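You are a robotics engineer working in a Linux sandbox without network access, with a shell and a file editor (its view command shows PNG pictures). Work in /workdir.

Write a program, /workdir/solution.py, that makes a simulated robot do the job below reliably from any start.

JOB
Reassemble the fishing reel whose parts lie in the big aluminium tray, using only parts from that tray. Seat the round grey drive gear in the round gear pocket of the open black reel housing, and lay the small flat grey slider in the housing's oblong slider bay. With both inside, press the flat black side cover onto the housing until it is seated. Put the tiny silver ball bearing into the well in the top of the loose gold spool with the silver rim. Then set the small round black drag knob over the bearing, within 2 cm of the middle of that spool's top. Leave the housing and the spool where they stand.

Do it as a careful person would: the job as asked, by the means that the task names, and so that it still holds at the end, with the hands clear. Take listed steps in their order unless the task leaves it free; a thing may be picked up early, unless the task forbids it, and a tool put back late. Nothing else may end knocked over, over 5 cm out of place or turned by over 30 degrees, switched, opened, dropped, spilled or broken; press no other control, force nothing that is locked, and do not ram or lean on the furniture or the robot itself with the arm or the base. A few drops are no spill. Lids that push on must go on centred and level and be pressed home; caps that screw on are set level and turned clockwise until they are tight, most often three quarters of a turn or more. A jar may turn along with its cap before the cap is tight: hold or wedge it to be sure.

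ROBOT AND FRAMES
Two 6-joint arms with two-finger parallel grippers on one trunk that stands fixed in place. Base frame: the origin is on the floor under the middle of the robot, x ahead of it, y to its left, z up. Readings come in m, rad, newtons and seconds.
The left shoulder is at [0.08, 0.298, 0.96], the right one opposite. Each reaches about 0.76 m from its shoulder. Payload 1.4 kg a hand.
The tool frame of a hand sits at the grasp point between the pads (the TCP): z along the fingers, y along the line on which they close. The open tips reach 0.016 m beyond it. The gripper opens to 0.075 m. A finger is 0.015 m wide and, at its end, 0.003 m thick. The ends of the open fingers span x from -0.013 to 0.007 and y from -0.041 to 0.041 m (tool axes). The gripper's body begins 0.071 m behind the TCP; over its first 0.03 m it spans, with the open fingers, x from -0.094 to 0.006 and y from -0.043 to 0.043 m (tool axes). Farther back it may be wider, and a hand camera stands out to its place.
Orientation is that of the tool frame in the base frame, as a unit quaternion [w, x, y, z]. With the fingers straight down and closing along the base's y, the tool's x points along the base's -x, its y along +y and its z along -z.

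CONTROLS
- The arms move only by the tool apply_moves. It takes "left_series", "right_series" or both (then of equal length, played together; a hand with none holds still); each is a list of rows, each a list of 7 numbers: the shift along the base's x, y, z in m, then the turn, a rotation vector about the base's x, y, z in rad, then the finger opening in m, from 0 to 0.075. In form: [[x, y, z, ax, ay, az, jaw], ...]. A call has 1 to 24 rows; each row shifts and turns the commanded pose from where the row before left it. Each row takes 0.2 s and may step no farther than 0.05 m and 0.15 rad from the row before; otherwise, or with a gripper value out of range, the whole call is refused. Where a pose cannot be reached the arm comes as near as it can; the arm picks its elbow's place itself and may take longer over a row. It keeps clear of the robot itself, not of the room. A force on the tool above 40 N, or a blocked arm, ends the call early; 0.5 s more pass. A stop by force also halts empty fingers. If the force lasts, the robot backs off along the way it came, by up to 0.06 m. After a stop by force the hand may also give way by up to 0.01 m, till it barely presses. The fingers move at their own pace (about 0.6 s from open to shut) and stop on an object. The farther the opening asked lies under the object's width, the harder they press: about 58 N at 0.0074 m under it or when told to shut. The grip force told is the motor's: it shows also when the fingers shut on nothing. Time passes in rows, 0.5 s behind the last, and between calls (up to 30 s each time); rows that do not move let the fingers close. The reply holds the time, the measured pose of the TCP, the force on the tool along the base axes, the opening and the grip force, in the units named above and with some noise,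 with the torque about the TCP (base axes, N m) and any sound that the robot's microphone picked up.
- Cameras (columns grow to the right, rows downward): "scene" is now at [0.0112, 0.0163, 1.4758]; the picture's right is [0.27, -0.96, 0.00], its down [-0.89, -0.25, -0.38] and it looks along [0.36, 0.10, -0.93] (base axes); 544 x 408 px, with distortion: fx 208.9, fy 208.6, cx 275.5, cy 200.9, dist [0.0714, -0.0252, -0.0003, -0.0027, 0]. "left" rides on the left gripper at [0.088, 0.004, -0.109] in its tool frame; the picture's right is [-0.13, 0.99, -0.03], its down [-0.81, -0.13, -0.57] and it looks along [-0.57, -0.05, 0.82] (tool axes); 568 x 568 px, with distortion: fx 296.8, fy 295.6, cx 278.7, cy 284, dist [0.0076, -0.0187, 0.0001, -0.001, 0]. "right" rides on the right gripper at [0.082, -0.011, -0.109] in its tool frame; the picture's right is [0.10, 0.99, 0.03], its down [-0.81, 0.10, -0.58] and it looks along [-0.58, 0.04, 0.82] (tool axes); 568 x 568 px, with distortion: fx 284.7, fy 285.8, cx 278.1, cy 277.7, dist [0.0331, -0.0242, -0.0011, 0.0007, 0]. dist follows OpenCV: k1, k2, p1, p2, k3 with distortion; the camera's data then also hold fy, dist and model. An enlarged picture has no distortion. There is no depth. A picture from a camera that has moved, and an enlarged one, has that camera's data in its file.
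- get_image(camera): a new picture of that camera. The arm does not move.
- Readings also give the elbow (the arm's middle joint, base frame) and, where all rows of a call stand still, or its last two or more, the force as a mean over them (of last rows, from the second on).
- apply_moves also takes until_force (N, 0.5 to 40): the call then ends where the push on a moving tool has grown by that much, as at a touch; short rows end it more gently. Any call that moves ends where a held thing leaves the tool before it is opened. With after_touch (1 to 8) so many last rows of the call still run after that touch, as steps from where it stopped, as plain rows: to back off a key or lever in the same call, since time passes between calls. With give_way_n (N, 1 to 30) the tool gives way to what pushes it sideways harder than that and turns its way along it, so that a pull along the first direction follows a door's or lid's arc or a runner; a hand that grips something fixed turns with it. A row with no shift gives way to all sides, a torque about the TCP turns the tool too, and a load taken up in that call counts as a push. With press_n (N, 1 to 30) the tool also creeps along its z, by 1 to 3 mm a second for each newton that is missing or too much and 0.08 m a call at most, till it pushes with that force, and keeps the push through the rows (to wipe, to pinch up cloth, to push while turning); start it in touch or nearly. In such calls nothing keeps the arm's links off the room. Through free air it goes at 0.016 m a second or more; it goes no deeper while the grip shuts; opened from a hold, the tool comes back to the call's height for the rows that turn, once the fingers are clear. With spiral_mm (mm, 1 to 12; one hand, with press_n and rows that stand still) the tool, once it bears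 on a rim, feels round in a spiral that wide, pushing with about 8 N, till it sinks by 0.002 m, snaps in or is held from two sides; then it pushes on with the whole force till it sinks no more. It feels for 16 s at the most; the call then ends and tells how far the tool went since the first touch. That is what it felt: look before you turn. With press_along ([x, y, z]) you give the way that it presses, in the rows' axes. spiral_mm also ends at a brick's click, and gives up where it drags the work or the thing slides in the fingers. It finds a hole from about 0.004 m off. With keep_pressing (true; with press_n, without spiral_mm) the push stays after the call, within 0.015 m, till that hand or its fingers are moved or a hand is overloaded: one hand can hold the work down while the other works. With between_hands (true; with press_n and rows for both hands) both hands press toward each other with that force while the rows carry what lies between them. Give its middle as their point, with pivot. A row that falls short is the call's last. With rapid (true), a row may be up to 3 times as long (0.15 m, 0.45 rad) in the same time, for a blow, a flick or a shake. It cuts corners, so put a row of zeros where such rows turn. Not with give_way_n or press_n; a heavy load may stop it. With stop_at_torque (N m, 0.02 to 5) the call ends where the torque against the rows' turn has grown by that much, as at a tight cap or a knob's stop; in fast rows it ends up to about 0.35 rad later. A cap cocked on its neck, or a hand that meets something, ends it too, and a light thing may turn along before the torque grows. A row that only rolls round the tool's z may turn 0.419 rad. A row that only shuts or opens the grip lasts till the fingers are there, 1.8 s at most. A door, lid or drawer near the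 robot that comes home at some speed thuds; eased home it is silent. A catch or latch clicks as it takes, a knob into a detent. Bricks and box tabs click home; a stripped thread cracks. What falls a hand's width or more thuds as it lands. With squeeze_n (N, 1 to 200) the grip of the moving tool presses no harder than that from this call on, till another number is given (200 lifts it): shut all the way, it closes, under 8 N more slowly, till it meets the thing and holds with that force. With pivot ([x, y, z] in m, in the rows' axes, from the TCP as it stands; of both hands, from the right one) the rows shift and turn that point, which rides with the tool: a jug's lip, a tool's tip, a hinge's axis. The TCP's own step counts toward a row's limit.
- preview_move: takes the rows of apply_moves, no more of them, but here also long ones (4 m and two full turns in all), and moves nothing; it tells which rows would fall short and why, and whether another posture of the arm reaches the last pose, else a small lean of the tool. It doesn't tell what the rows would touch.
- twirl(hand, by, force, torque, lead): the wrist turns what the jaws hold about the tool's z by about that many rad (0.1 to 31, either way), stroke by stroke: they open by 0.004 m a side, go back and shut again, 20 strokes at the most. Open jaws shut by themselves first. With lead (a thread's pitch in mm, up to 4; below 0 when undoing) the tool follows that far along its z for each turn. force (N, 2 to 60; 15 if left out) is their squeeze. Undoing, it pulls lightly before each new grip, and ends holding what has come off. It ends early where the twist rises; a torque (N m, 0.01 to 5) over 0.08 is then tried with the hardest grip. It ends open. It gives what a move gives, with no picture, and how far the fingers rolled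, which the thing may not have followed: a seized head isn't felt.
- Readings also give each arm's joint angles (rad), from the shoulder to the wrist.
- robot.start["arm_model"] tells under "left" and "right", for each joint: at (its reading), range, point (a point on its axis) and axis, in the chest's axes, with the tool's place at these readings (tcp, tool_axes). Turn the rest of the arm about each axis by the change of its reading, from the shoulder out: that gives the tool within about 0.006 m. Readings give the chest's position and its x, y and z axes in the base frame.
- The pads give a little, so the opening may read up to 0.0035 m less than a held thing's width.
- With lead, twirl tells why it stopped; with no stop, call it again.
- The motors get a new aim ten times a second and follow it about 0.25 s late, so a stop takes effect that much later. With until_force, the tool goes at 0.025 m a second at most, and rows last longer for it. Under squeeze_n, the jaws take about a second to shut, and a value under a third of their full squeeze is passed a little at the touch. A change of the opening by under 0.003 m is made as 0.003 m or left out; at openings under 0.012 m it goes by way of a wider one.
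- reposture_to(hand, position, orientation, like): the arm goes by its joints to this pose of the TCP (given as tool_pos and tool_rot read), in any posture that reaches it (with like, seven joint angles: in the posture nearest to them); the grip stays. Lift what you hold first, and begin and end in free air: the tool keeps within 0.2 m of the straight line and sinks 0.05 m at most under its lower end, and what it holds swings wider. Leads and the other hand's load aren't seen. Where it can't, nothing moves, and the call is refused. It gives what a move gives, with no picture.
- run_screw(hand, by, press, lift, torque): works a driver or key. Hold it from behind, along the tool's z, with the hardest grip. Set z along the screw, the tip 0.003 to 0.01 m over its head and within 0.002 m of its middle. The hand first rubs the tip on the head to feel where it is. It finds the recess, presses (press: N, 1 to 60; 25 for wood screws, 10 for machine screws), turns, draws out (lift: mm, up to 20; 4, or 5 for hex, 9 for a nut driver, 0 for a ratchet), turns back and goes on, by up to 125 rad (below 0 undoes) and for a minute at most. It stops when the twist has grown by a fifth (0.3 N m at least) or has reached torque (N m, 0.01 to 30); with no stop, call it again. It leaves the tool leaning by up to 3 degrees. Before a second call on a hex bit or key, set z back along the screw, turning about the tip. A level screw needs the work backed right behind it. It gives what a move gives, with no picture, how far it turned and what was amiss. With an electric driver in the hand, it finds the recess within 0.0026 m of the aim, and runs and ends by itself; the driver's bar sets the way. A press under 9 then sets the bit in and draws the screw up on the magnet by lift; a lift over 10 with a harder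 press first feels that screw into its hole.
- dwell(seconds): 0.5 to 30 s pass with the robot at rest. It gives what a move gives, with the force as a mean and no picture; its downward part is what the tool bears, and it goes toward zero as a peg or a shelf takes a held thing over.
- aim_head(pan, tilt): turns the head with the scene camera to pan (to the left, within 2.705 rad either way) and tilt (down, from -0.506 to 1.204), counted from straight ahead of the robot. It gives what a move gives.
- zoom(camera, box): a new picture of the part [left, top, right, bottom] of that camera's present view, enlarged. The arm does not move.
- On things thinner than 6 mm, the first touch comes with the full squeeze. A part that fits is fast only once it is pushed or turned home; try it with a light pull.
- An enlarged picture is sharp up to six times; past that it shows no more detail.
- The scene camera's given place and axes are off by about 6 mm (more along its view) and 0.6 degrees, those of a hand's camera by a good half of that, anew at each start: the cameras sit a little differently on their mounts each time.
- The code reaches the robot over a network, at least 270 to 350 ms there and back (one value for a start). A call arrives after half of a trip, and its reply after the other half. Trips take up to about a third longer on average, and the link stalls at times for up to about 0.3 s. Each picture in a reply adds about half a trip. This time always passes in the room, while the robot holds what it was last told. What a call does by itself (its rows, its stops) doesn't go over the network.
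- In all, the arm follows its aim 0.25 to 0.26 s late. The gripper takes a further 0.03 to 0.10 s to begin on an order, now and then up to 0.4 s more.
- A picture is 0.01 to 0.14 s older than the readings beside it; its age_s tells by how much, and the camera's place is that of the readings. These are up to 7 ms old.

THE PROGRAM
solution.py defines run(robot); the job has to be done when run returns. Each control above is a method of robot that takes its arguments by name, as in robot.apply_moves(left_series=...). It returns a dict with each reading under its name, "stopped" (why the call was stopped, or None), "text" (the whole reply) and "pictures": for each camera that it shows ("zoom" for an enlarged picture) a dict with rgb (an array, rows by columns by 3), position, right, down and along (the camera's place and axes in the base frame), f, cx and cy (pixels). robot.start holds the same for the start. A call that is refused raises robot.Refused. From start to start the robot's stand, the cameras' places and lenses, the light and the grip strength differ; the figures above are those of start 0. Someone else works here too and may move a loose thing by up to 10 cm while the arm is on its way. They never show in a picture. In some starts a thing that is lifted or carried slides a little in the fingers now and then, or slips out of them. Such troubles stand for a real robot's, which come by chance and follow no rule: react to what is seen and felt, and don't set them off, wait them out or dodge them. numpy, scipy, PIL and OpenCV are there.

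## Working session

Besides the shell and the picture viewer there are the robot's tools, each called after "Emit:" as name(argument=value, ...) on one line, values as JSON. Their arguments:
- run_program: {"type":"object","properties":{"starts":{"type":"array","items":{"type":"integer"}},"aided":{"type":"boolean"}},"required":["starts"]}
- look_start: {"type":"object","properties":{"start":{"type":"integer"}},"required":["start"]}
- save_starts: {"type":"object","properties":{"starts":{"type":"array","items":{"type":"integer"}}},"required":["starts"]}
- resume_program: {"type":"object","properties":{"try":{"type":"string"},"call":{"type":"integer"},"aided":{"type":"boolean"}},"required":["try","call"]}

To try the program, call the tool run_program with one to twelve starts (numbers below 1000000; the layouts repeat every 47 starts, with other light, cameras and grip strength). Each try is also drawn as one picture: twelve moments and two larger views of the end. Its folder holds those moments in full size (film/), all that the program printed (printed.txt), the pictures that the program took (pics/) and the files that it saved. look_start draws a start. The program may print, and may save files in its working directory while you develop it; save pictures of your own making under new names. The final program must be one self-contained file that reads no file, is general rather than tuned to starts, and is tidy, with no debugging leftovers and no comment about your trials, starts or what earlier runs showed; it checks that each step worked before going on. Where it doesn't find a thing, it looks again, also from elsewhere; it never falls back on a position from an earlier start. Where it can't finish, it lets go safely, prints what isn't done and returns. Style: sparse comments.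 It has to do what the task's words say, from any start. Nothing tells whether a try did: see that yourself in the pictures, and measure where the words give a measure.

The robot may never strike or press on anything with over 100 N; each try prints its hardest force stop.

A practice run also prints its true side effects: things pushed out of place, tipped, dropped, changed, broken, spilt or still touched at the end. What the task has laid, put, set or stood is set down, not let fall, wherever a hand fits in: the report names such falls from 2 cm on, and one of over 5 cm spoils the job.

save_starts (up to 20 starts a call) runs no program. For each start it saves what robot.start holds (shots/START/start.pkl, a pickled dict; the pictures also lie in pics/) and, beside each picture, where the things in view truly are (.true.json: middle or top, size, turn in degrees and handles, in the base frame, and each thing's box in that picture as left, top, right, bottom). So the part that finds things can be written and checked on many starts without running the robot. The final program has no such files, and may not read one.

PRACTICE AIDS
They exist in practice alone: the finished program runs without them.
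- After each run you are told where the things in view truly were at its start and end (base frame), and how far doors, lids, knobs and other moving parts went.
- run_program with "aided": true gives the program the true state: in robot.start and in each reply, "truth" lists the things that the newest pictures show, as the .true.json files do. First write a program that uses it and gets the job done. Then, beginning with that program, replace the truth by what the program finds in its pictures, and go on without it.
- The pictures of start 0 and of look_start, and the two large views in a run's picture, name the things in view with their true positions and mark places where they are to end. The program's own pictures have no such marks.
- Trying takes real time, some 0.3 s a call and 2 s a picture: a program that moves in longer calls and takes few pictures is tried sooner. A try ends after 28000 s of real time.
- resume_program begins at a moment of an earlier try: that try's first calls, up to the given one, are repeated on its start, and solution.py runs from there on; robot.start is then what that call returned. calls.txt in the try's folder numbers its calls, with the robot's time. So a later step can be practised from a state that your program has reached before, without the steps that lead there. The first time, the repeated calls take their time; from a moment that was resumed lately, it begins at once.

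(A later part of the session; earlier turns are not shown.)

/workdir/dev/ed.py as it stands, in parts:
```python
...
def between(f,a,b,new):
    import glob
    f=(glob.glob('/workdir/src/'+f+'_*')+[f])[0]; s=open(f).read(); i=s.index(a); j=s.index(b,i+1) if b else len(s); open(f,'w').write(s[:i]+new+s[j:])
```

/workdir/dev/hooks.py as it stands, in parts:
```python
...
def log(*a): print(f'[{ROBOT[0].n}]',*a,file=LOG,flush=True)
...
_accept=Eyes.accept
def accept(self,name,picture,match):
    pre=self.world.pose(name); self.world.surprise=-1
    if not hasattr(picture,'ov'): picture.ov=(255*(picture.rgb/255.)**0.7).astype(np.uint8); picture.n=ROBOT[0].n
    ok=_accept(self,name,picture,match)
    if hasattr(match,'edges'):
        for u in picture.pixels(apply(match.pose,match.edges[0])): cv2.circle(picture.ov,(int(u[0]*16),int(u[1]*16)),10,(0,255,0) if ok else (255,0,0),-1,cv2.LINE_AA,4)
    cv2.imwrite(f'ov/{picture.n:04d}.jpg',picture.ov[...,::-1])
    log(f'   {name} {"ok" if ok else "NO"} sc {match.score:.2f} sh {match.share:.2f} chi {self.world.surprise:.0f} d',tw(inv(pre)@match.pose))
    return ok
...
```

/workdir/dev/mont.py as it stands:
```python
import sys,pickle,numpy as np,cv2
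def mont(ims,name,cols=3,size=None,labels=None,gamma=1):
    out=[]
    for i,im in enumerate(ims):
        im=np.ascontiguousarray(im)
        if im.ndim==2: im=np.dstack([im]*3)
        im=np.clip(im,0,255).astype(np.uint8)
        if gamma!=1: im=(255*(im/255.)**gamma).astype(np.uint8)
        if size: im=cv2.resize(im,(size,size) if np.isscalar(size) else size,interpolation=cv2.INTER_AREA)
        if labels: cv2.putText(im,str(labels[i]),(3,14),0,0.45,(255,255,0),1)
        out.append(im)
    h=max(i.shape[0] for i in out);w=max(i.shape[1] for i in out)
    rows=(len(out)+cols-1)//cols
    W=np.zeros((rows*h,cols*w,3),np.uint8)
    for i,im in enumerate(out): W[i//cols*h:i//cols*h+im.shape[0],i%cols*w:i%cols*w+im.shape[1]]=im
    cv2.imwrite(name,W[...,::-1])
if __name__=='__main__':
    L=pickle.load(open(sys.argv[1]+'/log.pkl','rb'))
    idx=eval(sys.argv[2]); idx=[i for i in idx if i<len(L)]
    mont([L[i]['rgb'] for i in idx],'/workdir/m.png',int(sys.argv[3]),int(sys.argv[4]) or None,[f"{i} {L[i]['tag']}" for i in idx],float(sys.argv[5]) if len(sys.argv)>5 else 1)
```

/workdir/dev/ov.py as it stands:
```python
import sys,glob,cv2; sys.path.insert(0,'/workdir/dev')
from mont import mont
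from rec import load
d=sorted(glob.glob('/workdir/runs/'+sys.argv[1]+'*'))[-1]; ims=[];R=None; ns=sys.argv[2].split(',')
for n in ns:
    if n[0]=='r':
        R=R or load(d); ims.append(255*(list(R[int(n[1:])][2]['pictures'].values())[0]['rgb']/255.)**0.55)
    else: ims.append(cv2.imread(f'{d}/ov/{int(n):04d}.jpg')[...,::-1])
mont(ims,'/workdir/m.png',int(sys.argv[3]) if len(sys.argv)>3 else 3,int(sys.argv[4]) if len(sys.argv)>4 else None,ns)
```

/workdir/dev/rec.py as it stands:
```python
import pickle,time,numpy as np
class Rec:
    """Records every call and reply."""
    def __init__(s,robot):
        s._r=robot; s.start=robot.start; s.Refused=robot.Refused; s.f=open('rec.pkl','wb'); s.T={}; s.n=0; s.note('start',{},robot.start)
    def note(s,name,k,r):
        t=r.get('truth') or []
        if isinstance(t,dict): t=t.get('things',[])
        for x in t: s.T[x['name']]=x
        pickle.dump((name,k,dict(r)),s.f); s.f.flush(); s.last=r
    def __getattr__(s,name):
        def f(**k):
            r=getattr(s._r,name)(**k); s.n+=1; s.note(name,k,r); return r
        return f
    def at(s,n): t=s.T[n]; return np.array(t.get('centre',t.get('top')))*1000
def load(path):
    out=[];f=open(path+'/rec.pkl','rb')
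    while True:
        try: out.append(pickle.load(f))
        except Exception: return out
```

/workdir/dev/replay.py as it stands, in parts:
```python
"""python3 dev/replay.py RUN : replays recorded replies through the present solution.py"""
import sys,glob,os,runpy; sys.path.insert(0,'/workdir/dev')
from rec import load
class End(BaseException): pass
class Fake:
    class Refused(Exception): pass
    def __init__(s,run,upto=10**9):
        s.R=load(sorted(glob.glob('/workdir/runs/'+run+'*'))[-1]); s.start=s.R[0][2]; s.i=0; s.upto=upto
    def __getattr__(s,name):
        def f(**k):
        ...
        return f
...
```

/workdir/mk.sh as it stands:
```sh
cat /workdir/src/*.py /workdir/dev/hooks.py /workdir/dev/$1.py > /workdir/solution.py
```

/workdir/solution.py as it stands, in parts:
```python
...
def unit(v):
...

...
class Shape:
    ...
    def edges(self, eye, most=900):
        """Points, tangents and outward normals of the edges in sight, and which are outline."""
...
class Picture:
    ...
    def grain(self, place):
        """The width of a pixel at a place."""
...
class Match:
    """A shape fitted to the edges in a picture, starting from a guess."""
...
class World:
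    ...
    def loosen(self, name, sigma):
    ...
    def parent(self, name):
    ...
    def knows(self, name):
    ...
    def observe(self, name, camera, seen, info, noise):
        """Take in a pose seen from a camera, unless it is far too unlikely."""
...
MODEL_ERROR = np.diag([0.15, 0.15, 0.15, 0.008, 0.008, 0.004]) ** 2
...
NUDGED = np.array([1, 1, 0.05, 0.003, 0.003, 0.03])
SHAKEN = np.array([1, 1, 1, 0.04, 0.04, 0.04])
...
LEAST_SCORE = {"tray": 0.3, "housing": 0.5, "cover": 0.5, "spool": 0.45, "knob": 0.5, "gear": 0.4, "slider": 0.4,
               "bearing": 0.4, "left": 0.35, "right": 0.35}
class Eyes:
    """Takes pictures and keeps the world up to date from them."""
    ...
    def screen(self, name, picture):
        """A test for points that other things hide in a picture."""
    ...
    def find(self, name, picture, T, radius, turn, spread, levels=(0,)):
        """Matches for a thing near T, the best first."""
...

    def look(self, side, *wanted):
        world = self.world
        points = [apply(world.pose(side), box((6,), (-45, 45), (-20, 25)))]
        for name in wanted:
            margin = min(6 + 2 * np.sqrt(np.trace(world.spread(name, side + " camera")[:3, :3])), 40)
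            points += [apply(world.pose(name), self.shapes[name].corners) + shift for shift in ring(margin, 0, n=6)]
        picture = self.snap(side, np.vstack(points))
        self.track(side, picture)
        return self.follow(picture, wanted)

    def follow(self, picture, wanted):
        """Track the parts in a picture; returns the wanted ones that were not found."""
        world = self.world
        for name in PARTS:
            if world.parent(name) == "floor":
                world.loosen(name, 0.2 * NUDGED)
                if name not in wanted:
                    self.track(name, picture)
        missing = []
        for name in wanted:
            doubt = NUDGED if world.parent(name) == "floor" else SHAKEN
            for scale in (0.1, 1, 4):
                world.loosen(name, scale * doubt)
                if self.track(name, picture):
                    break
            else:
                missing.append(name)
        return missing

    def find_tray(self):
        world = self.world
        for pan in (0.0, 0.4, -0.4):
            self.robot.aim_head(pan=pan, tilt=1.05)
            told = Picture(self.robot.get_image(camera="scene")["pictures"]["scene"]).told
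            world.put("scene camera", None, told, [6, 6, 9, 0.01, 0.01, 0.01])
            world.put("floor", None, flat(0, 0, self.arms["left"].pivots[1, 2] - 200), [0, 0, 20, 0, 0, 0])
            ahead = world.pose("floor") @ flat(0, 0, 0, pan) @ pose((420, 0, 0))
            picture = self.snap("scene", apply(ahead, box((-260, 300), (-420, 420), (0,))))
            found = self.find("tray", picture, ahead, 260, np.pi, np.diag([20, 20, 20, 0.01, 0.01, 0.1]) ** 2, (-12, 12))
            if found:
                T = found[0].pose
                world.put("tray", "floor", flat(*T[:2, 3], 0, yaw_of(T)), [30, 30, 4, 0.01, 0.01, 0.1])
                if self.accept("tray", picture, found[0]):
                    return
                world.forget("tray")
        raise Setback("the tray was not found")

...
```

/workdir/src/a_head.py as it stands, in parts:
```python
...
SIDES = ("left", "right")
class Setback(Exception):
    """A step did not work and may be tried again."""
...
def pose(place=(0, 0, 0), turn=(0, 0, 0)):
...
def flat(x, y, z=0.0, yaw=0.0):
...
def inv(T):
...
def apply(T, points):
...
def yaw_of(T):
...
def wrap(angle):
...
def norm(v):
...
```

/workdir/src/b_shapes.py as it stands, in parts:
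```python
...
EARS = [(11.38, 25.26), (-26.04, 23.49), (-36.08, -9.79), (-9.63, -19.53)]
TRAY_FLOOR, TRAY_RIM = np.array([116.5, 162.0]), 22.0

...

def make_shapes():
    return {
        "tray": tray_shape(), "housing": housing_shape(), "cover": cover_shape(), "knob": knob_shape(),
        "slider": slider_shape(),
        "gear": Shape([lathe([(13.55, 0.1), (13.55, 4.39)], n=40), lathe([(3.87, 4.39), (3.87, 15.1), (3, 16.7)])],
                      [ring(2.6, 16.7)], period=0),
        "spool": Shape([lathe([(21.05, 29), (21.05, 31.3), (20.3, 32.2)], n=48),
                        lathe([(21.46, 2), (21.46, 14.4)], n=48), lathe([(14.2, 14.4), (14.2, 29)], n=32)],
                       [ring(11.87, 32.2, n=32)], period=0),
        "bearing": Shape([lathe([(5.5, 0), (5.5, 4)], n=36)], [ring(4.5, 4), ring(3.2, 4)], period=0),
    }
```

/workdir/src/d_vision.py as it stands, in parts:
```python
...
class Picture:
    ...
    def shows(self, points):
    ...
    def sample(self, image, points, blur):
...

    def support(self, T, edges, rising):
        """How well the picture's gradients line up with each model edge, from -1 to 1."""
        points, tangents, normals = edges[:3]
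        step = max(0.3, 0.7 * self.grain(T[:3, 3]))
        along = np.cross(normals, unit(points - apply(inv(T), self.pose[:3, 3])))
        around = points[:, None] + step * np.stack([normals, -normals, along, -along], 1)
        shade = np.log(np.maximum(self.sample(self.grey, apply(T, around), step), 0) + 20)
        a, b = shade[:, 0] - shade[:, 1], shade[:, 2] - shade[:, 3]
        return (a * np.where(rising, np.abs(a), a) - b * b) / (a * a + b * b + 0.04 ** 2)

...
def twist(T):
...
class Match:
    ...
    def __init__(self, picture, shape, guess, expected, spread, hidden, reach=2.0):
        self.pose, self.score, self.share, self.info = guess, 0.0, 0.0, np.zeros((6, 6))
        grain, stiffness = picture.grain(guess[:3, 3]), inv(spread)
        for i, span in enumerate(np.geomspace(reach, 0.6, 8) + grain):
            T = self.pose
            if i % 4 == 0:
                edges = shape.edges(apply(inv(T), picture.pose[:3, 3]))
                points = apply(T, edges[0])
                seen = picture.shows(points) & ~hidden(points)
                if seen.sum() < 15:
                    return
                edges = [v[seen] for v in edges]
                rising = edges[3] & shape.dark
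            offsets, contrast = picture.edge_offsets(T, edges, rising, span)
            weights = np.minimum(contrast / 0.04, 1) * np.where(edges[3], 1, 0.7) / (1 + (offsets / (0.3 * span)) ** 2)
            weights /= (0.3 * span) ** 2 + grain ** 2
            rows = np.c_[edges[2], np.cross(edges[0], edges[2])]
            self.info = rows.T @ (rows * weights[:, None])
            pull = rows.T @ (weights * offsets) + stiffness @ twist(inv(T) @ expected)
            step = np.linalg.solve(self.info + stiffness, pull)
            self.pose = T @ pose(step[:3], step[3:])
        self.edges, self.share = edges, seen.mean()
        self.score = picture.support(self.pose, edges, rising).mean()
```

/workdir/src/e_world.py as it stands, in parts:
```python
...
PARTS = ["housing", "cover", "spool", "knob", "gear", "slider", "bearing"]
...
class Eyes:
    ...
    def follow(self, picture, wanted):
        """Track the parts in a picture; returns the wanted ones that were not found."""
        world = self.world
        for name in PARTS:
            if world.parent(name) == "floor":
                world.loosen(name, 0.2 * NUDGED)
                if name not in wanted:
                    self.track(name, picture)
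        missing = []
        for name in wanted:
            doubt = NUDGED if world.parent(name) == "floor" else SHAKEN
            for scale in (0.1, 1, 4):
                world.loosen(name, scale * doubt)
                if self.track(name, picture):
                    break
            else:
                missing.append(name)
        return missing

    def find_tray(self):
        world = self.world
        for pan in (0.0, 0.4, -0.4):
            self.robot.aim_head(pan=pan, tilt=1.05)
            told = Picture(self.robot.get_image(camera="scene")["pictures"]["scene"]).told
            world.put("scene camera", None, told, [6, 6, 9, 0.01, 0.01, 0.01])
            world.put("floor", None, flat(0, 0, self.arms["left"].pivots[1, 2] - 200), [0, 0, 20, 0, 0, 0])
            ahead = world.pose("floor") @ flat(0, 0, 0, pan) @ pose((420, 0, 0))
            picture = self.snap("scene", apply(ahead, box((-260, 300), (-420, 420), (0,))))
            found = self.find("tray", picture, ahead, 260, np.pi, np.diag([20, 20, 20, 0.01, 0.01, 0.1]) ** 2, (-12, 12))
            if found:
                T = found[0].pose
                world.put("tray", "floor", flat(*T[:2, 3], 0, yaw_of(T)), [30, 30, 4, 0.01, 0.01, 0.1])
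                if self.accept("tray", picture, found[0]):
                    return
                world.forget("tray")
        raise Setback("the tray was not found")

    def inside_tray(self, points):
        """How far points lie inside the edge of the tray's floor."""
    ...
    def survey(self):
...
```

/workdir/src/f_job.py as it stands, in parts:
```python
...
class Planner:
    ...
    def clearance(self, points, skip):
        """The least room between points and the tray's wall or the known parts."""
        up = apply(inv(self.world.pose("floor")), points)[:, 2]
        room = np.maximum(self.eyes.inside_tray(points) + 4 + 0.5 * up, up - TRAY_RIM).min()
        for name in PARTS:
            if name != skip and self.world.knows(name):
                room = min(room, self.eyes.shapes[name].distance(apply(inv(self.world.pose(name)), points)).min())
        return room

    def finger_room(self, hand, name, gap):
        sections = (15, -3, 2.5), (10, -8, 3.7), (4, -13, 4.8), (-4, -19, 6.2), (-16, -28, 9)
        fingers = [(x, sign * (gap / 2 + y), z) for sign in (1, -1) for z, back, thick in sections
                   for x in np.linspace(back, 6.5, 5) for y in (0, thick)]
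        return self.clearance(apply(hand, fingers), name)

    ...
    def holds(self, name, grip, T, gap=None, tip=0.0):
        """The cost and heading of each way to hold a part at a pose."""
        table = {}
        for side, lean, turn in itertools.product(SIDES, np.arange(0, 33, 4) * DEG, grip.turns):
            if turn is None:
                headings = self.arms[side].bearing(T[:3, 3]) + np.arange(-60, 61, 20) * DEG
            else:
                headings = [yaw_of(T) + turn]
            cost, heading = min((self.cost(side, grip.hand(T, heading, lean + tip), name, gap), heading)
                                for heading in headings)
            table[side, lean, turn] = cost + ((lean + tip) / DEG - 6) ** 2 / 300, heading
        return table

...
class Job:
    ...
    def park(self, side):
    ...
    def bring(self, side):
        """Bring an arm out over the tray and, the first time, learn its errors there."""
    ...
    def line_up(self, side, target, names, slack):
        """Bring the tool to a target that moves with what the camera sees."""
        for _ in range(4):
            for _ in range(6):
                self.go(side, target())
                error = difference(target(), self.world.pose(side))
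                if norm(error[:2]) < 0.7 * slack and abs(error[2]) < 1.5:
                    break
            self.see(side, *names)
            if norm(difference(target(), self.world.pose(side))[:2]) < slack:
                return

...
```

View /workdir/m.png

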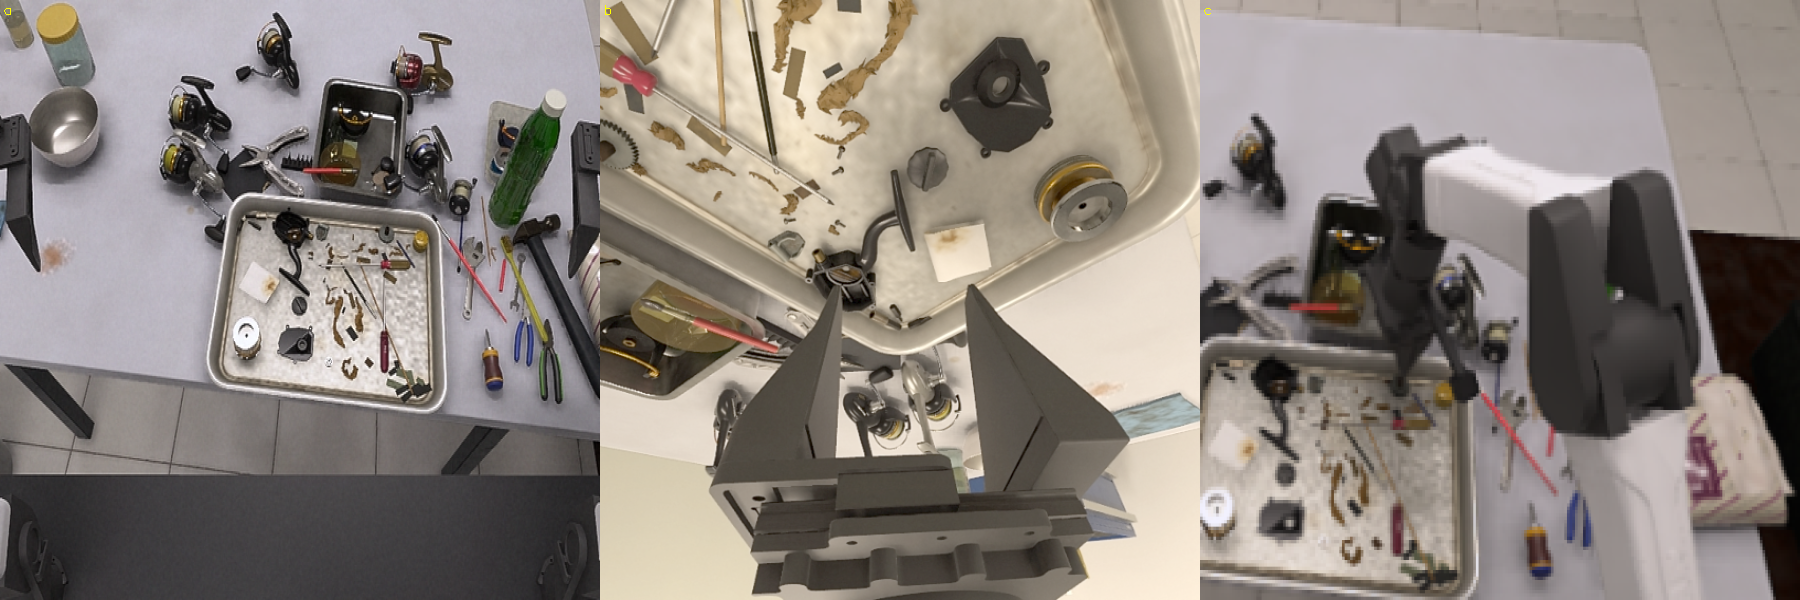

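```bash
cd /workdir && cat > /tmp/s.py <<'EOF'
import sys; sys.path.insert(0,'/workdir')
from dev.core import *
from replay import Fake
f=Fake('021'); j=Job(f); P=[]; _s=j.eyes.snap
def snap(*a):
    p=_s(*a); P.append(p); return p
j.eyes.snap=snap
j.survey(); j.bring('right'); w=j.world
a,b=P[0],P[-1]; a.pose=w.pose(a.frame); b.pose=w.pose(b.frame); T=w.pose('tray'); print(twist(T))
ims=[]
x,y=np.meshgrid(np.arange(260,60,-0.5),np.arange(170,-190,-0.5),indexing='ij')
if abs(yaw_of(T))>1.5: T=T@flat(0,0,0,np.pi)
for h in (45,60,75):
    g=apply(T,np.stack([x,y,0*x+h],-1))
    A=a.sample(a.grey,g,0.3); B=b.sample(b.grey,g,0.3)*b.shows(g)
    ims.append(255*(np.clip(np.dstack([A,B*1.3,B*1.3]),0,255)/255)**0.7)
print(apply(inv(T),w.pose('gear')[:3,3]),apply(inv(T),w.pose('slider')[:3,3]),apply(inv(T),w.pose('housing')[:3,3]))
cv2.imwrite('/workdir/m.png',np.vstack(ims)[...,::-1])
EOF
python3 /tmp/s.py
```

```text
[408.94 -46.04 752.15   0.     0.01  -0.09]
[107.19 -93.92   2.48] [99.41 19.98  2.01] [87.88 66.99  1.77][ WARN:0@10.056] global loadsave.cpp:1063 imwrite_ Unsupported depth image for selected encoder is fallbacked to CV_8U.
```

View /workdir/m.png

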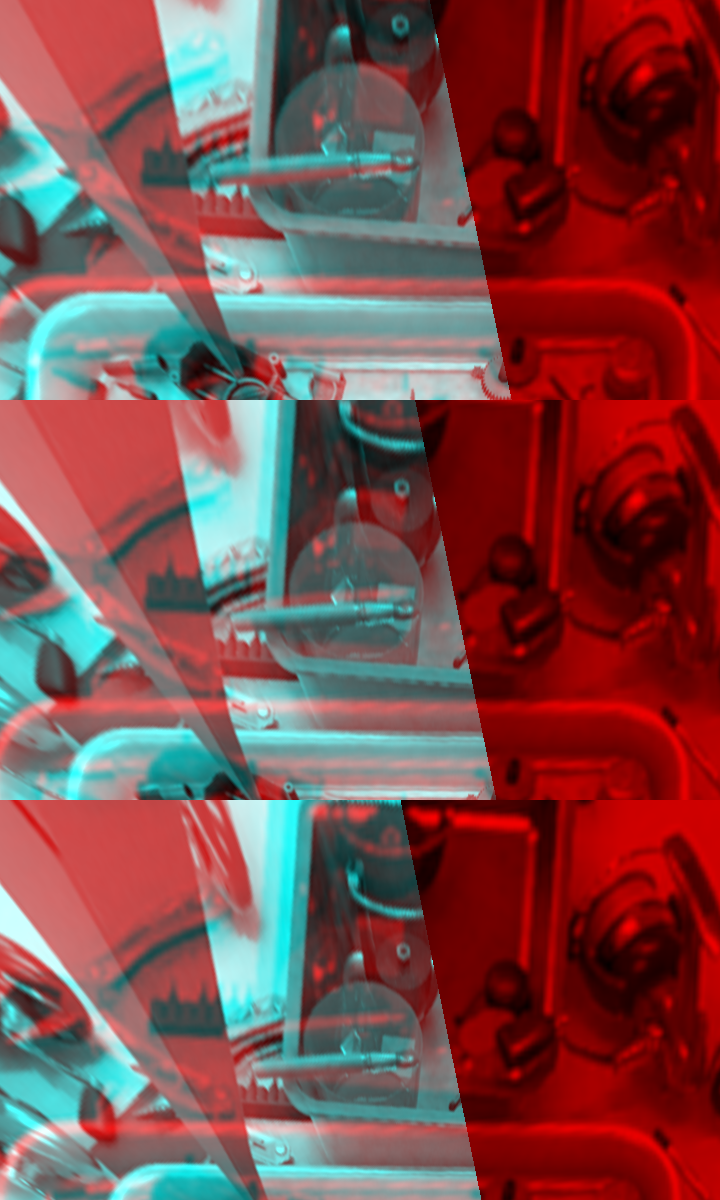

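```bash
cd /workdir && cat > /tmp/s.py <<'EOF'
import sys; sys.path.insert(0,'/workdir')
from dev.core import *
from replay import Fake
ims=[]
for run in ('015_start1','015_start3','019','017','021'):
    f=Fake(run); j=Job(f); P=[]; _s=j.eyes.snap
    def snap(*a):
        p=_s(*a); P.append(p); return p
    j.eyes.snap=snap
    try:
        for s in SIDES: j.park(s)
        j.eyes.find_tray()
    except BaseException as e: print(run,repr(e)); continue
    w=j.world; a=P[0]; a.pose=w.pose(a.frame); T=w.pose('tray')
    x,y=np.meshgrid(np.arange(200,80,-0.5),np.arange(250,-250,-0.5),indexing='ij')
    if abs(yaw_of(T))>1.5: T=T@flat(0,0,0,np.pi)
    A=a.sample(a.rgb,apply(T,np.stack([x,y,0*x+54],-1)),0.3); A=(255*(A/255.)**.7).astype(np.uint8); A[140,::4]=(0,255,0); ims.append(A)
cv2.imwrite('/workdir/m.png',np.vstack(ims)[...,::-1])
EOF
python3 /tmp/s.py; grep -h -o '"name": "[^"]*pan[^"]*"[^}]*' -r shots/*/pics/*.true.json | head -5
```

```text
(no output)
```

View /workdir/m.png

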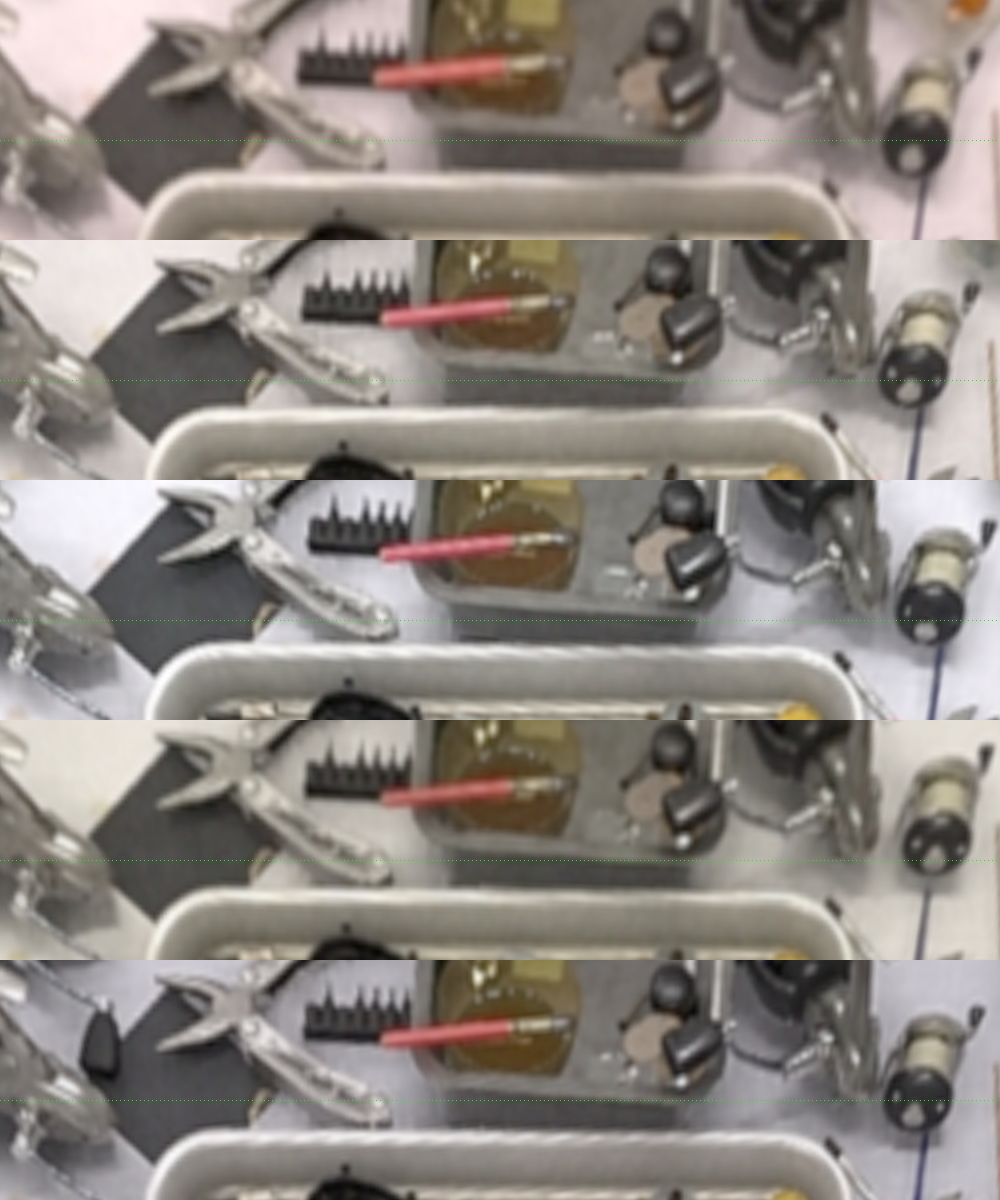

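```bash
cd /workdir && cat > /tmp/e1.py <<'EOF'
import sys; sys.path.insert(0,'/workdir')
from dev.ed import *
between('f','''        """The least room between''','        for name in PARTS:','''        """The least room between points and the known parts, the tray's wall or what stands behind it."""
        ahead, _, up = apply(inv(self.world.pose("tray")), points).T
        room = min(np.maximum(self.eyes.inside_tray(points) + 4 + 0.5 * up, up - TRAY_RIM).min(),
                   np.maximum(TRAY_FLOOR[0] + 14 - ahead, up - CLUTTER_HEIGHT).min())
''')
sub('f','''        sections = (15, -3, 2.5), (10, -8, 3.7), (4, -13, 4.8), (-4, -19, 6.2), (-16, -28, 9)
        fingers = [(x, sign * (gap / 2 + y), z) for sign in (1, -1) for z, back, thick in sections
                   for x in np.linspace(back, 6.5, 5) for y in (0, thick)]
        return self.clearance(apply(hand, fingers), name)''','''        return self.clearance(apply(hand, finger_points(gap)), name)''')
sub('f','np.arange(-60, 61, 20)','np.arange(-60, 61, 15)')
sub('b','def make_shapes','''def finger_points(gap):
    z = np.arange(15.0, -58, -2.5)
    back = np.interp(z, [-58, -12.3, 14, 15], [-58, -25, -6, -3])
    thick = np.interp(z, [-58, -12.3, 15], [26.75, 7.7, 2.7])
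    return np.vstack([np.c_[6.5 + share * (back - 6.5), sign * (gap / 2 + outer * thick), z]
                      for share in np.linspace(0, 1, 5) for sign in (1, -1) for outer in (0, 1)])


def make_shapes''')
sub('b','TRAY_FLOOR, TRAY_RIM = np.array([116.5, 162.0]), 22.0','TRAY_FLOOR, TRAY_RIM, CLUTTER_HEIGHT = np.array([116.5, 162.0]), 22.0, 58.0')
sub('e','flat(*T[:2, 3], 0, yaw_of(T)), [30','flat(*T[:2, 3], 0, wrap(2 * yaw_of(T)) / 2), [30')
sub('f','''abs(error[2]) < 1.5:
                break
        self.taken''','''abs(error[2]) < 1.5:
                break
        if norm(error[:3]) > 4:
            raise Setback(f"the fingers do not get down to the {name}")
        self.taken''')
EOF
python3 /tmp/e1.py; sh mk.sh t_all
cat > lg.sh <<'EOF'
grep -v -E '\]    (glide|\w+ ok|left NO|right NO)|line_up' $(ls -d runs/$1*|tail -1)/log.txt | cut -c1-200
EOF
```

```text
(no output)
```

Emit:
run_program(starts=[4], aided=true)

```text
start 4: the program crashed; ended at 62 s after 29 calls; force stops 0; side effects: main gear is still touched; picture: runs/022_start4/film.png
truly, at the start (base frame, m): main drive gear middle [0.497, -0.148, 0.766], turned -81.0 degrees; gear pocket top [0.493, 0.013, 0.76], turned -122.0 degrees; oscillation slider middle [0.501, -0.035, 0.761], turned -113.0 degrees; slider bay top [0.504, 0.028, 0.765], turned -122.0 degrees; open reel housing middle [0.47, 0.01, 0.766], turned -122.0 degrees; large ball bearing middle [0.316, -0.042, 0.759], turned -112.0 degrees; gold spool well top [0.341, 0.086, 0.78], turned -96.0 degrees; loose drag knob middle [0.391, 0.004, 0.762], turned 123.0 degrees; gold spool middle [0.341, 0.086, 0.773], turned -96.0 degrees; folded used tissue middle [0.422, 0.072, 0.76], its own corners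 [[0.419, 0.105, 0.758], [0.416, 0.105, 0.758], [0.416, 0.105, 0.758], [0.419, 0.105, 0.759]], 29% lying open; yellow lined reel crank middle [0.509, 0.155, 0.768], turned to 0.0 degrees (shut 0.0, open 360.0); reel side cover middle [0.339, 0.01, 0.762], turned -96.0 degrees; medium flat screwdriver bit middle [0.505, 0.109, 0.761], turned 133.0 degrees; large cross screwdriver bit middle [0.51, 0.084, 0.761], turned 179.0 degrees; bit extension middle [0.524, 0.082, 0.762], turned -93.0 degrees; green handled pliers handle middle [0.31, -0.393, 0.76], turned to 0.0 degrees (shut 0.0, open 32.0)
truly, at the end (base frame, m): main drive gear middle [0.494, 0.013, 0.788], turned -49.0 degrees; gear pocket top [0.493, 0.013, 0.76], turned -122.0 degrees; oscillation slider middle [0.501, -0.035, 0.761], turned -113.0 degrees; slider bay top [0.504, 0.028, 0.765], turned -122.0 degrees; open reel housing middle [0.47, 0.01, 0.766], turned -122.0 degrees; large ball bearing middle [0.316, -0.042, 0.759], turned -112.0 degrees; gold spool well top [0.341, 0.086, 0.78], turned -96.0 degrees; loose drag knob middle [0.391, 0.004, 0.762], turned 123.0 degrees; gold spool middle [0.341, 0.086, 0.773], turned -96.0 degrees; greasy tissue shred middle [0.467, -0.016, 0.759], turned -118.0 degrees; cover screw middle [0.459, -0.015, 0.759], turned -94.0 degrees; cover screw middle [0.479, -0.044, 0.759], turned -46.0 degrees; greasy tissue shred middle [0.468, -0.049, 0.76], turned -164.0 degrees; sandpaper strip middle [0.452, -0.046, 0.758], turned 158.0 degrees; large cross screwdriver bit middle [0.51, 0.084, 0.761], turned 180.0 degrees; cover screw middle [0.428, -0.038, 0.759], turned 159.0 degrees
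truly, parts that move: yellow lined reel crank turns from 0 (shut) to 360 (open) degrees: 0 at the start, 0 to 0 on the way, 0 at the end; green handled pliers handle turns from 0 (shut) to 32 (open) degrees: 0 at the start, 0 to 0 on the way, 0 at the end; small blue pliers handle turns from 0 (shut) to 32 (open) degrees: 0 at the start, 0 to 0 on the way, 0 at the end; blue banded reel crank turns from 0 (shut) to 360 (open) degrees: 0 at the start, 0 to 0 on the way, 0 at the end
Traceback (most recent call last):
  File "solution.py", line 1274, in run
    plan=j.planner.plan(name); j.pick(name,plan); j.place(name,plan)
                                                  ~~~~~~~^^^^^^^^^^^
  File "solution.py", line 1233, in g
    log(n,*[x for x in a if isinstance(x,(str,int,float))],f't={time.time()-T0:.0f}'); r=f(self,*a,**k)
                                                                                         ~^^^^^^^^^^^^^
  File "solution.py", line 1159, in place
    self.line_up(side, lambda: hand(rim + 6, 2), names, 1.2)
    ~~~~~~~~~~~~^^^^^^^^^^^^^^^^^^^^^^^^^^^^^^^^^^^^^^^^^^^^
  File "solution.py", line 1233, in g
    log(n,*[x for x in a if isinstance(x,(str,int,float))],f't={time.time()-T0:.0f}'); r=f(self,*a,**k)
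                                                                                         ~^^^^^^^^^^^^^
  File "solution.py", line 1098, in line_up
    self.see(side, *names)
    ~~~~~~~~^^^^^^^^^^^^^^
  File "solution.py", line 1264, in see
    try: _see(self,side,*names)
         ~~~~^^^^^^^^^^^^^^^^^^
  File "solution.py", line 1078, in see
    raise Setback(f"the {missing[0]} is not where it was expected")
<run_path>.Setback: the gear is not where it was expected
```

```bash
cd /workdir && sh lg.sh 022
```

```text
[0] survey t=0
[8] gear [ 497. -148.  766.] y-81.0 t0; housing [493.  13. 760.] y-122.0 tNone; slider [501. -35. 761.] y-113.0 t0; cover [339.  10. 762.] y-96.0 t0; bearing [316. -42. 759.] y-112.0 t0; spool [341.  
[8] plan gear t=17
[8]   plan 3.8 right housing [0. 0.] [24.   3.2 35. ]
[8] pick gear t=20
[8] bring right t=20
[14] S spot in tool [23.   0.6 56.8] tips 54.6 gap 16.6
[16] S spot in tool [12.7  0.1 35.1] tips 30.5 gap 16.6
[18] S spot in tool [ 7.1  0.5 23.7] tips 17.9 gap 16.6
[20] S spot in tool [ 1.6 -0.2 11.9] tips 4.9 gap 16.6
[22] S spot in tool [ 1.5 -0.1 11.9] tips 4.7 gap 6.7
[24] S spot in tool [ 1.4 -0.1 12. ] tips 4.8 gap 6.6
[24] place gear t=57
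[27] S gear at [ 1.7  2.4 25.1] mid [ 3.   1.8 33.3] yaw 154.9 tilt 9.7 | true mid [ 2.   2.4 32.6] yaw 73 tilt 11 base [493.   13.  757.4] -122.0
[29]    gear NO sc 0.29 sh 0.67 chi -1 d [-0.6 -0.1  0.2  0.1 -0.7  0.2]
[29]    gear NO sc 0.31 sh 0.68 chi -1 d [-0.4 -0.1  0.2  0.2 -1.7  0.3]
[29]    gear NO sc 0.35 sh 0.67 chi -1 d [-0.6 -0.1  0.3  0.1 -1.9  0.8]
[29] S gear at [-1.7  1.3 22.8] mid [-0.4  0.7 31.1] yaw 154.7 tilt 9.8 | true mid [-0.5  0.8 30.6] yaw 73 tilt 11 base [493.   13.  757.4] -122.0
```

```bash
cd /workdir && python3 dev/ov.py 022 27,29,r29 3 560
```

```text
(no output)
```

View /workdir/m.png

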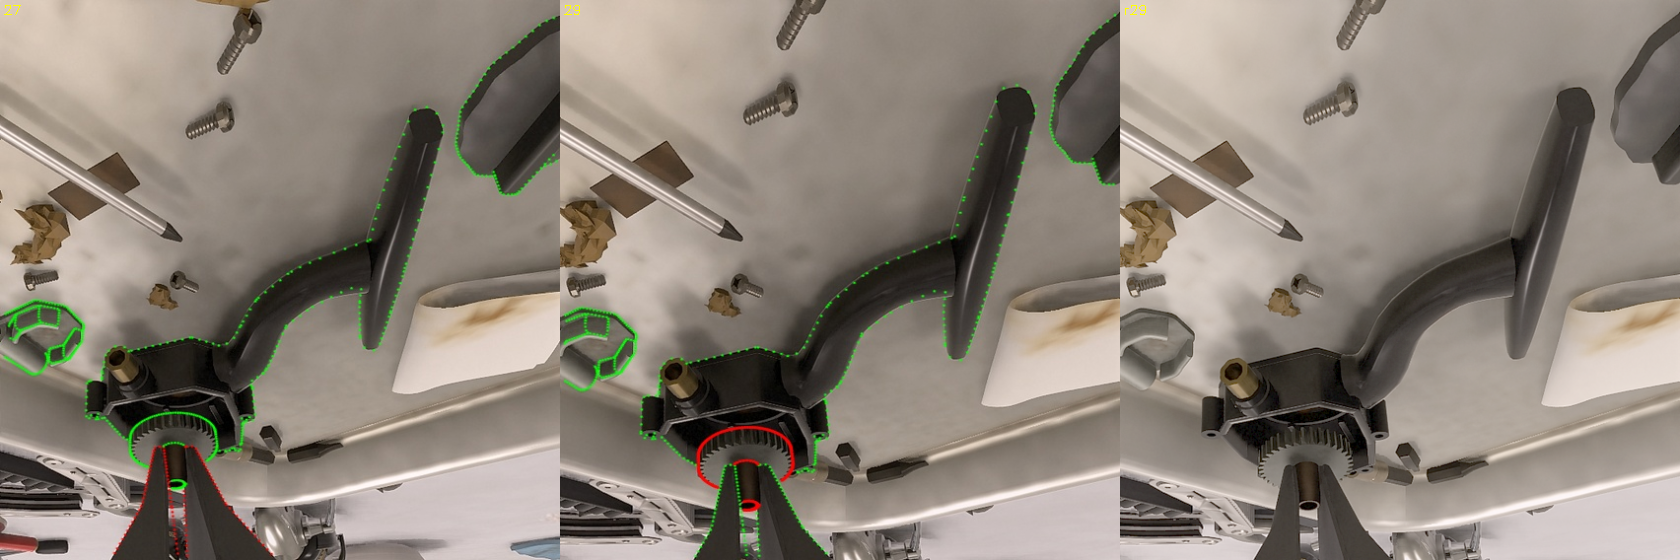

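```bash
cd /workdir && cat > /tmp/e1.py <<'EOF'
import sys; sys.path.insert(0,'/workdir')
from dev.ed import *
between('e','    def accept(','    def look(','''    def accept(self, name, picture, match, lenient=False):
        seen = inv(picture.pose) @ match.pose
        depth = np.r_[inv(seen)[:3, 3] * 0.15 / self.shapes[name].radius, 0, 0, 0]
        return (match.score > LEAST_SCORE[name] * (0.5 if lenient else 1)
                and self.world.observe(name, picture.frame, seen, match.info, MODEL_ERROR + np.outer(depth, depth)))

    def match(self, name, picture, doubt=np.zeros(6)):
        """Fit a thing where it is expected, searching as widely as it is uncertain."""
        picture.pose, T = self.world.pose(picture.frame), self.world.pose(name)
        shape, spread = self.shapes[name], self.world.spread(name, picture.frame) + np.diag(doubt ** 2)
        sigma, hidden = np.sqrt(np.diag(spread)), self.screen(name, picture)
        guesses = [T]
        if norm(sigma[:3]) > 2 and picture.shows(apply(T, shape.corners)).mean() > 0.3:
            levels = (-sigma[2], 0, sigma[2]) if sigma[2] > 6 else (0,)
            near = self.find(name, picture, T, min(3 * norm(sigma[:3]), 150), 2.5 * sigma[5], spread, levels)
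            guesses += [match.pose for match in near[:1]]
        return max((Match(picture, shape, guess, T, spread, hidden) for guess in guesses), key=lambda match: match.score)

    def track(self, name, picture):
        match = self.match(name, picture)
        return match.share > 0.25 and self.accept(name, picture, match)

    def confirm(self, name, picture):
        """Track a part that may have been moved since it was last seen."""
        lying = self.world.parent(name) == "floor"
        doubt = 4 * NUDGED if lying else 3 * SHAKEN
        self.world.loosen(name, doubt / 25)
        stayed, moved = self.match(name, picture), self.match(name, picture, doubt)
        if moved.score < max(stayed.score + 0.08, LEAST_SCORE[name]) and self.accept(name, picture, stayed, not lying):
            return True
        self.world.loosen(name, doubt)
        return self.accept(name, picture, moved)

''')
between('e','        missing = []\n        for name in wanted','\n    def find_tray','''        return [name for name in wanted if not (world.knows(name) and self.confirm(name, picture))]
''')
sub('dev/hooks.py','def accept(self,name,picture,match):','def accept(self,name,picture,match,*a):')
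sub('dev/hooks.py','_accept(self,name,picture,match)','_accept(self,name,picture,match,*a)')
sub('dev/hooks.py','''{"ok" if ok else "NO"} sc''','''{("MOVED" if not a and sys._getframe(1).f_code.co_name=="confirm" else "ok") if ok else "NO"} sc''')
EOF
python3 /tmp/e1.py; sh mk.sh t_all
cat > /tmp/s.py <<'EOF'
_sup=Picture.support
def sup(self,T,edges,rising):
    out=[]
    for st in (0.5,0.8):
        points, tangents, normals = edges[:3]
        step = max(st, 0.7 * self.grain(T[:3, 3]))
        along = np.cross(normals, unit(points - apply(inv(T), self.pose[:3, 3])))
        around = points[:, None] + step * np.stack([normals, -normals, along, -along], 1)
        shade = np.log(np.maximum(self.sample(self.grey, apply(T, around), step), 0) + 20)
        a, b = shade[:, 0] - shade[:, 1], shade[:, 2] - shade[:, 3]
        out.append(((a * np.where(rising, np.abs(a), a) - b * b) / (a * a + b * b + 0.04 ** 2)).mean())
    r=_sup(self,T,edges,rising); ALT[round(float(r.mean()),6)]=out; return r
ALT={}; Picture.support=sup
_a2=Eyes.accept
def acc(self,name,picture,match,*a):
    if name in('gear',): print(ROBOT[0].n,name,round(match.score,2),[round(float(v),2) for v in ALT.get(round(float(match.score),6),[])])
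    return _a2(self,name,picture,match,*a)
Eyes.accept=acc
EOF
cp solution.py /tmp/sol.py; cat /tmp/s.py >> solution.py; python3 dev/replay.py 022; cp /tmp/sol.py solution.py
```

```text
8 gear 0.77 [0.77, 0.76]
14 gear 0.75 [0.85, 0.83]
16 gear 0.71 [0.84, 0.81]
18 gear 0.72 [0.84, 0.79]
20 gear 0.77 [0.84, 0.78]
22 gear 0.67 [0.75, 0.7]
24 gear 0.7 [0.87, 0.84]
27 gear 0.41 [0.52, 0.41]
29 gear 0.28 [0.39, 0.32]
```

```bash
cd /workdir && cat > /tmp/e1.py <<'EOF'
import sys; sys.path.insert(0,'/workdir')
from dev.ed import *
sub('d','def support(self, T, edges, rising):','def support(self, T, edges, rising, detail):')
sub('d','step = max(0.3, 0.7 * self.grain','step = max(detail, 0.7 * self.grain')
sub('d','picture.support(self.pose, edges, rising).mean()','picture.support(self.pose, edges, rising, min(shape.radius / 18, 0.5)).mean()')
EOF
python3 /tmp/e1.py; sh mk.sh t_all
```

```text
(no output)
```

Emit:
run_program(starts=[4], aided=true)

```text
start 4: the program crashed; ended at 200 s after 96 calls; force stops 0; side effects: none; picture: runs/023_start4/film.png
truly, at the start (base frame, m): main drive gear middle [0.497, -0.148, 0.766], turned -81.0 degrees; gear pocket top [0.493, 0.013, 0.76], turned -122.0 degrees; oscillation slider middle [0.501, -0.035, 0.761], turned -113.0 degrees; slider bay top [0.504, 0.028, 0.765], turned -122.0 degrees; open reel housing middle [0.47, 0.01, 0.766], turned -122.0 degrees; large ball bearing middle [0.316, -0.042, 0.759], turned -112.0 degrees; gold spool well top [0.341, 0.086, 0.78], turned -96.0 degrees; loose drag knob middle [0.391, 0.004, 0.762], turned 123.0 degrees; gold spool middle [0.341, 0.086, 0.773], turned -96.0 degrees; folded used tissue middle [0.422, 0.072, 0.76], its own corners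 [[0.419, 0.105, 0.758], [0.416, 0.105, 0.758], [0.416, 0.105, 0.758], [0.419, 0.105, 0.759]], 29% lying open; yellow lined reel crank middle [0.509, 0.155, 0.768], turned to 0.0 degrees (shut 0.0, open 360.0); reel side cover middle [0.339, 0.01, 0.762], turned -96.0 degrees; medium flat screwdriver bit middle [0.505, 0.109, 0.761], turned 133.0 degrees; large cross screwdriver bit middle [0.51, 0.084, 0.761], turned 179.0 degrees; bit extension middle [0.524, 0.082, 0.762], turned -93.0 degrees; green handled pliers handle middle [0.31, -0.393, 0.76], turned to 0.0 degrees (shut 0.0, open 32.0)
truly, at the end (base frame, m): main drive gear middle [0.489, 0.01, 0.768], turned -50.0 degrees; gear pocket top [0.49, 0.011, 0.76], turned -123.0 degrees; oscillation slider middle [0.501, -0.035, 0.761], turned -113.0 degrees; slider bay top [0.501, 0.025, 0.765], turned -123.0 degrees; open reel housing middle [0.466, 0.009, 0.766], turned -123.0 degrees; large ball bearing middle [0.316, -0.042, 0.759], turned -112.0 degrees; gold spool well top [0.341, 0.086, 0.78], turned -96.0 degrees; loose drag knob middle [0.391, 0.004, 0.762], turned 123.0 degrees; gold spool middle [0.341, 0.086, 0.773], turned -96.0 degrees; cover screw middle [0.479, -0.044, 0.759], turned -46.0 degrees; greasy tissue shred middle [0.468, -0.049, 0.76], turned -164.0 degrees; greasy tissue shred middle [0.467, -0.016, 0.759], turned -118.0 degrees; cover screw middle [0.459, -0.015, 0.759], turned -94.0 degrees; sandpaper strip middle [0.452, -0.046, 0.758], turned 158.0 degrees; greasy tissue shred middle [0.462, -0.07, 0.758], turned -91.0 degrees; greasy tissue shred middle [0.493, -0.09, 0.758], turned 174.0 degrees
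truly, parts that move: yellow lined reel crank turns from 0 (shut) to 360 (open) degrees: 0 at the start, 0 to 0 on the way, 0 at the end; green handled pliers handle turns from 0 (shut) to 32 (open) degrees: 0 at the start, 0 to 0 on the way, 0 at the end; small blue pliers handle turns from 0 (shut) to 32 (open) degrees: 0 at the start, 0 to 0 on the way, 0 at the end; blue banded reel crank turns from 0 (shut) to 360 (open) degrees: 0 at the start, 0 to 0 on the way, 0 at the end
Traceback (most recent call last):
  File "solution.py", line 1277, in run
    plan=j.planner.plan(name); j.pick(name,plan); j.place(name,plan)
                               ~~~~~~^^^^^^^^^^^
  File "solution.py", line 1236, in g
    log(n,*[x for x in a if isinstance(x,(str,int,float))],f't={time.time()-T0:.0f}'); r=f(self,*a,**k)
                                                                                         ~^^^^^^^^^^^^^
  File "solution.py", line 1121, in pick
    self.line_up(side, lambda: hand(self.eyes.shapes[name].height - grip.tips + 2), [name], 1.5)
    ~~~~~~~~~~~~^^^^^^^^^^^^^^^^^^^^^^^^^^^^^^^^^^^^^^^^^^^^^^^^^^^^^^^^^^^^^^^^^^^^^^^^^^^^^^^^
  File "solution.py", line 1236, in g
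    log(n,*[x for x in a if isinstance(x,(str,int,float))],f't={time.time()-T0:.0f}'); r=f(self,*a,**k)
                                                                                         ~^^^^^^^^^^^^^
  File "solution.py", line 1101, in line_up
    self.see(side, *names)
    ~~~~~~~~^^^^^^^^^^^^^^
  File "solution.py", line 1267, in see
    try: _see(self,side,*names)
         ~~~~^^^^^^^^^^^^^^^^^^
  File "solution.py", line 1081, in see
    raise Setback(f"the {missing[0]} is not where it was expected")
<run_path>.Setback: the slider is not where it was expected
```

```bash
cd /workdir && sh lg.sh 023 | tail -n +13
```

```text
[24] place gear t=81
[27] S gear at [ 1.4  3.3 25.5] mid [ 2.6  2.7 33.8] yaw 154.2 tilt 9.7 | true mid [ 2.9  3.  33.6] yaw 72 tilt 11 base [493.   13.  757.4] -122.0
[34]    gear MOVED sc 0.54 sh 0.63 chi 6 d [ 5.4  0.7 -1.7 -1.6 11.9 -0.2]
[34] S gear at [-7.   2.6 24.7] mid [-7.3  2.6 33.1] yaw 153.7 tilt 2.1 | true mid [-1.9  1.2 32.6] yaw 72 tilt 11 base [493.   13.  757.4] -122.0
[38]    gear MOVED sc 0.50 sh 0.52 chi 5 d [ -3.5  -0.5  -0.2   1.3 -13.4   0.3]
[38] S gear at [ 1.3 -0.7 20.7] mid [ 4.4 -1.9 28.4] yaw 154.3 tilt 23.2 | true mid [ 5.2 -2.7 28.6] yaw 73 tilt 23 base [493.   12.  757.4] -122.0
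[41]    gear MOVED sc 0.55 sh 0.64 chi 4 d [ 1.8  0.9  1.  -0.3 12.3 -2.3]
[41] S gear at [-5.   1.2 24.7] mid [-5.3  1.4 33.1] yaw 153.7 tilt 2.2 | true mid [-1.4  0.3 31.6] yaw 73 tilt 10 base [493.   11.  757.4] -123.0
[48] S gear at [-2.   1.3 22.2] mid [-0.7  0.8 30.5] yaw 154.0 tilt 10.1 | true mid [ 4.1 -0.9 28.6] yaw 73 tilt 22 base [493.   11.  757.4] -123.0
[51]    knob NO sc 0.43 sh 0.46 chi -1 d [-0.5  0.1  0.  -0.1  0.1 -0.3]
[51]    gear MOVED sc 0.91 sh 0.22 chi 3 d [ -0.7  -0.6  -1.1   1.1 -11.7  -1.7]
[51] S gear at [-1.4  1.6 10.1] mid [ 1.5  0.5 17.9] yaw 153.9 tilt 21.4 | true mid [ 3.6  0.  17.6] yaw 74 tilt 21 base [491.   10.  757.4] -124.0
[58] S gear at [-1.8  1.1 14.6] mid [-0.4  0.5 22.9] yaw 155.2 tilt 10.3 | true mid [-0.6  0.8 22.6] yaw 74 tilt 10 base [491.   10.  757.4] -124.0
[60] S gear at [ 0.3 -0.3  5.1] mid [ 1.7 -0.9 13.4] yaw 155.2 tilt 10.4 | true mid [ 1.1 -1.7 12.6] yaw 74 tilt 10 base [490.    9.  757.4] -124.0
[60] release gear right housing t=248
[63] S gear at [ 0.2 -0.2  3. ] mid [ 0.3 -0.3 11.4] yaw 155.2 tilt 1.2 | true mid [ 0.   0.  10.6] yaw 74 tilt 0 base [490.    9.  757.4] -124.0
[63] survey t=266
[67] R True gear at [ 0.6 -0.4  3.2] mid [ 0.7 -0.6 11.6] yaw 154.7 tilt 1.2 | true mid [ 0.   0.  10.6] yaw 74 tilt 0 base [490.    9.  757.4] -124.0
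[67] plan slider t=276
[67]   plan 12.2 left housing [-18.5   1.5] [ 24.  -23.6 -33.3]
[67] pick slider t=280
[67] bring left t=280
[73] S spot in tool [27.4  0.9 60.3] tips 54.5 gap 28.0
[75] S spot in tool [ 8.1 -0.8 34.1] tips 22.8 gap 28.0
[82] S spot in tool [ 2.6 -0.4 18.8] tips 6.5 gap 28.0
[84] S spot in tool [ 5.4  0.8 16. ] tips 5.2 gap 28.0
[87] S spot in tool [ 3.5  0.2 20.9] tips 8.8 gap 28.0
[89] S spot in tool [ 4.9  1.1 17. ] tips 5.9 gap 28.0
[96]    slider NO sc 0.40 sh 0.91 chi -1 d [ 0.   0.1  0.   0.1 -0.   0.1]
[96]    slider NO sc 0.39 sh 0.91 chi -1 d [ 0.   0.2 -0.   0.2  0.1  0.3]
[96] S spot in tool [ 7.7  0.9 22.8] tips 12.3 gap 28.0
```

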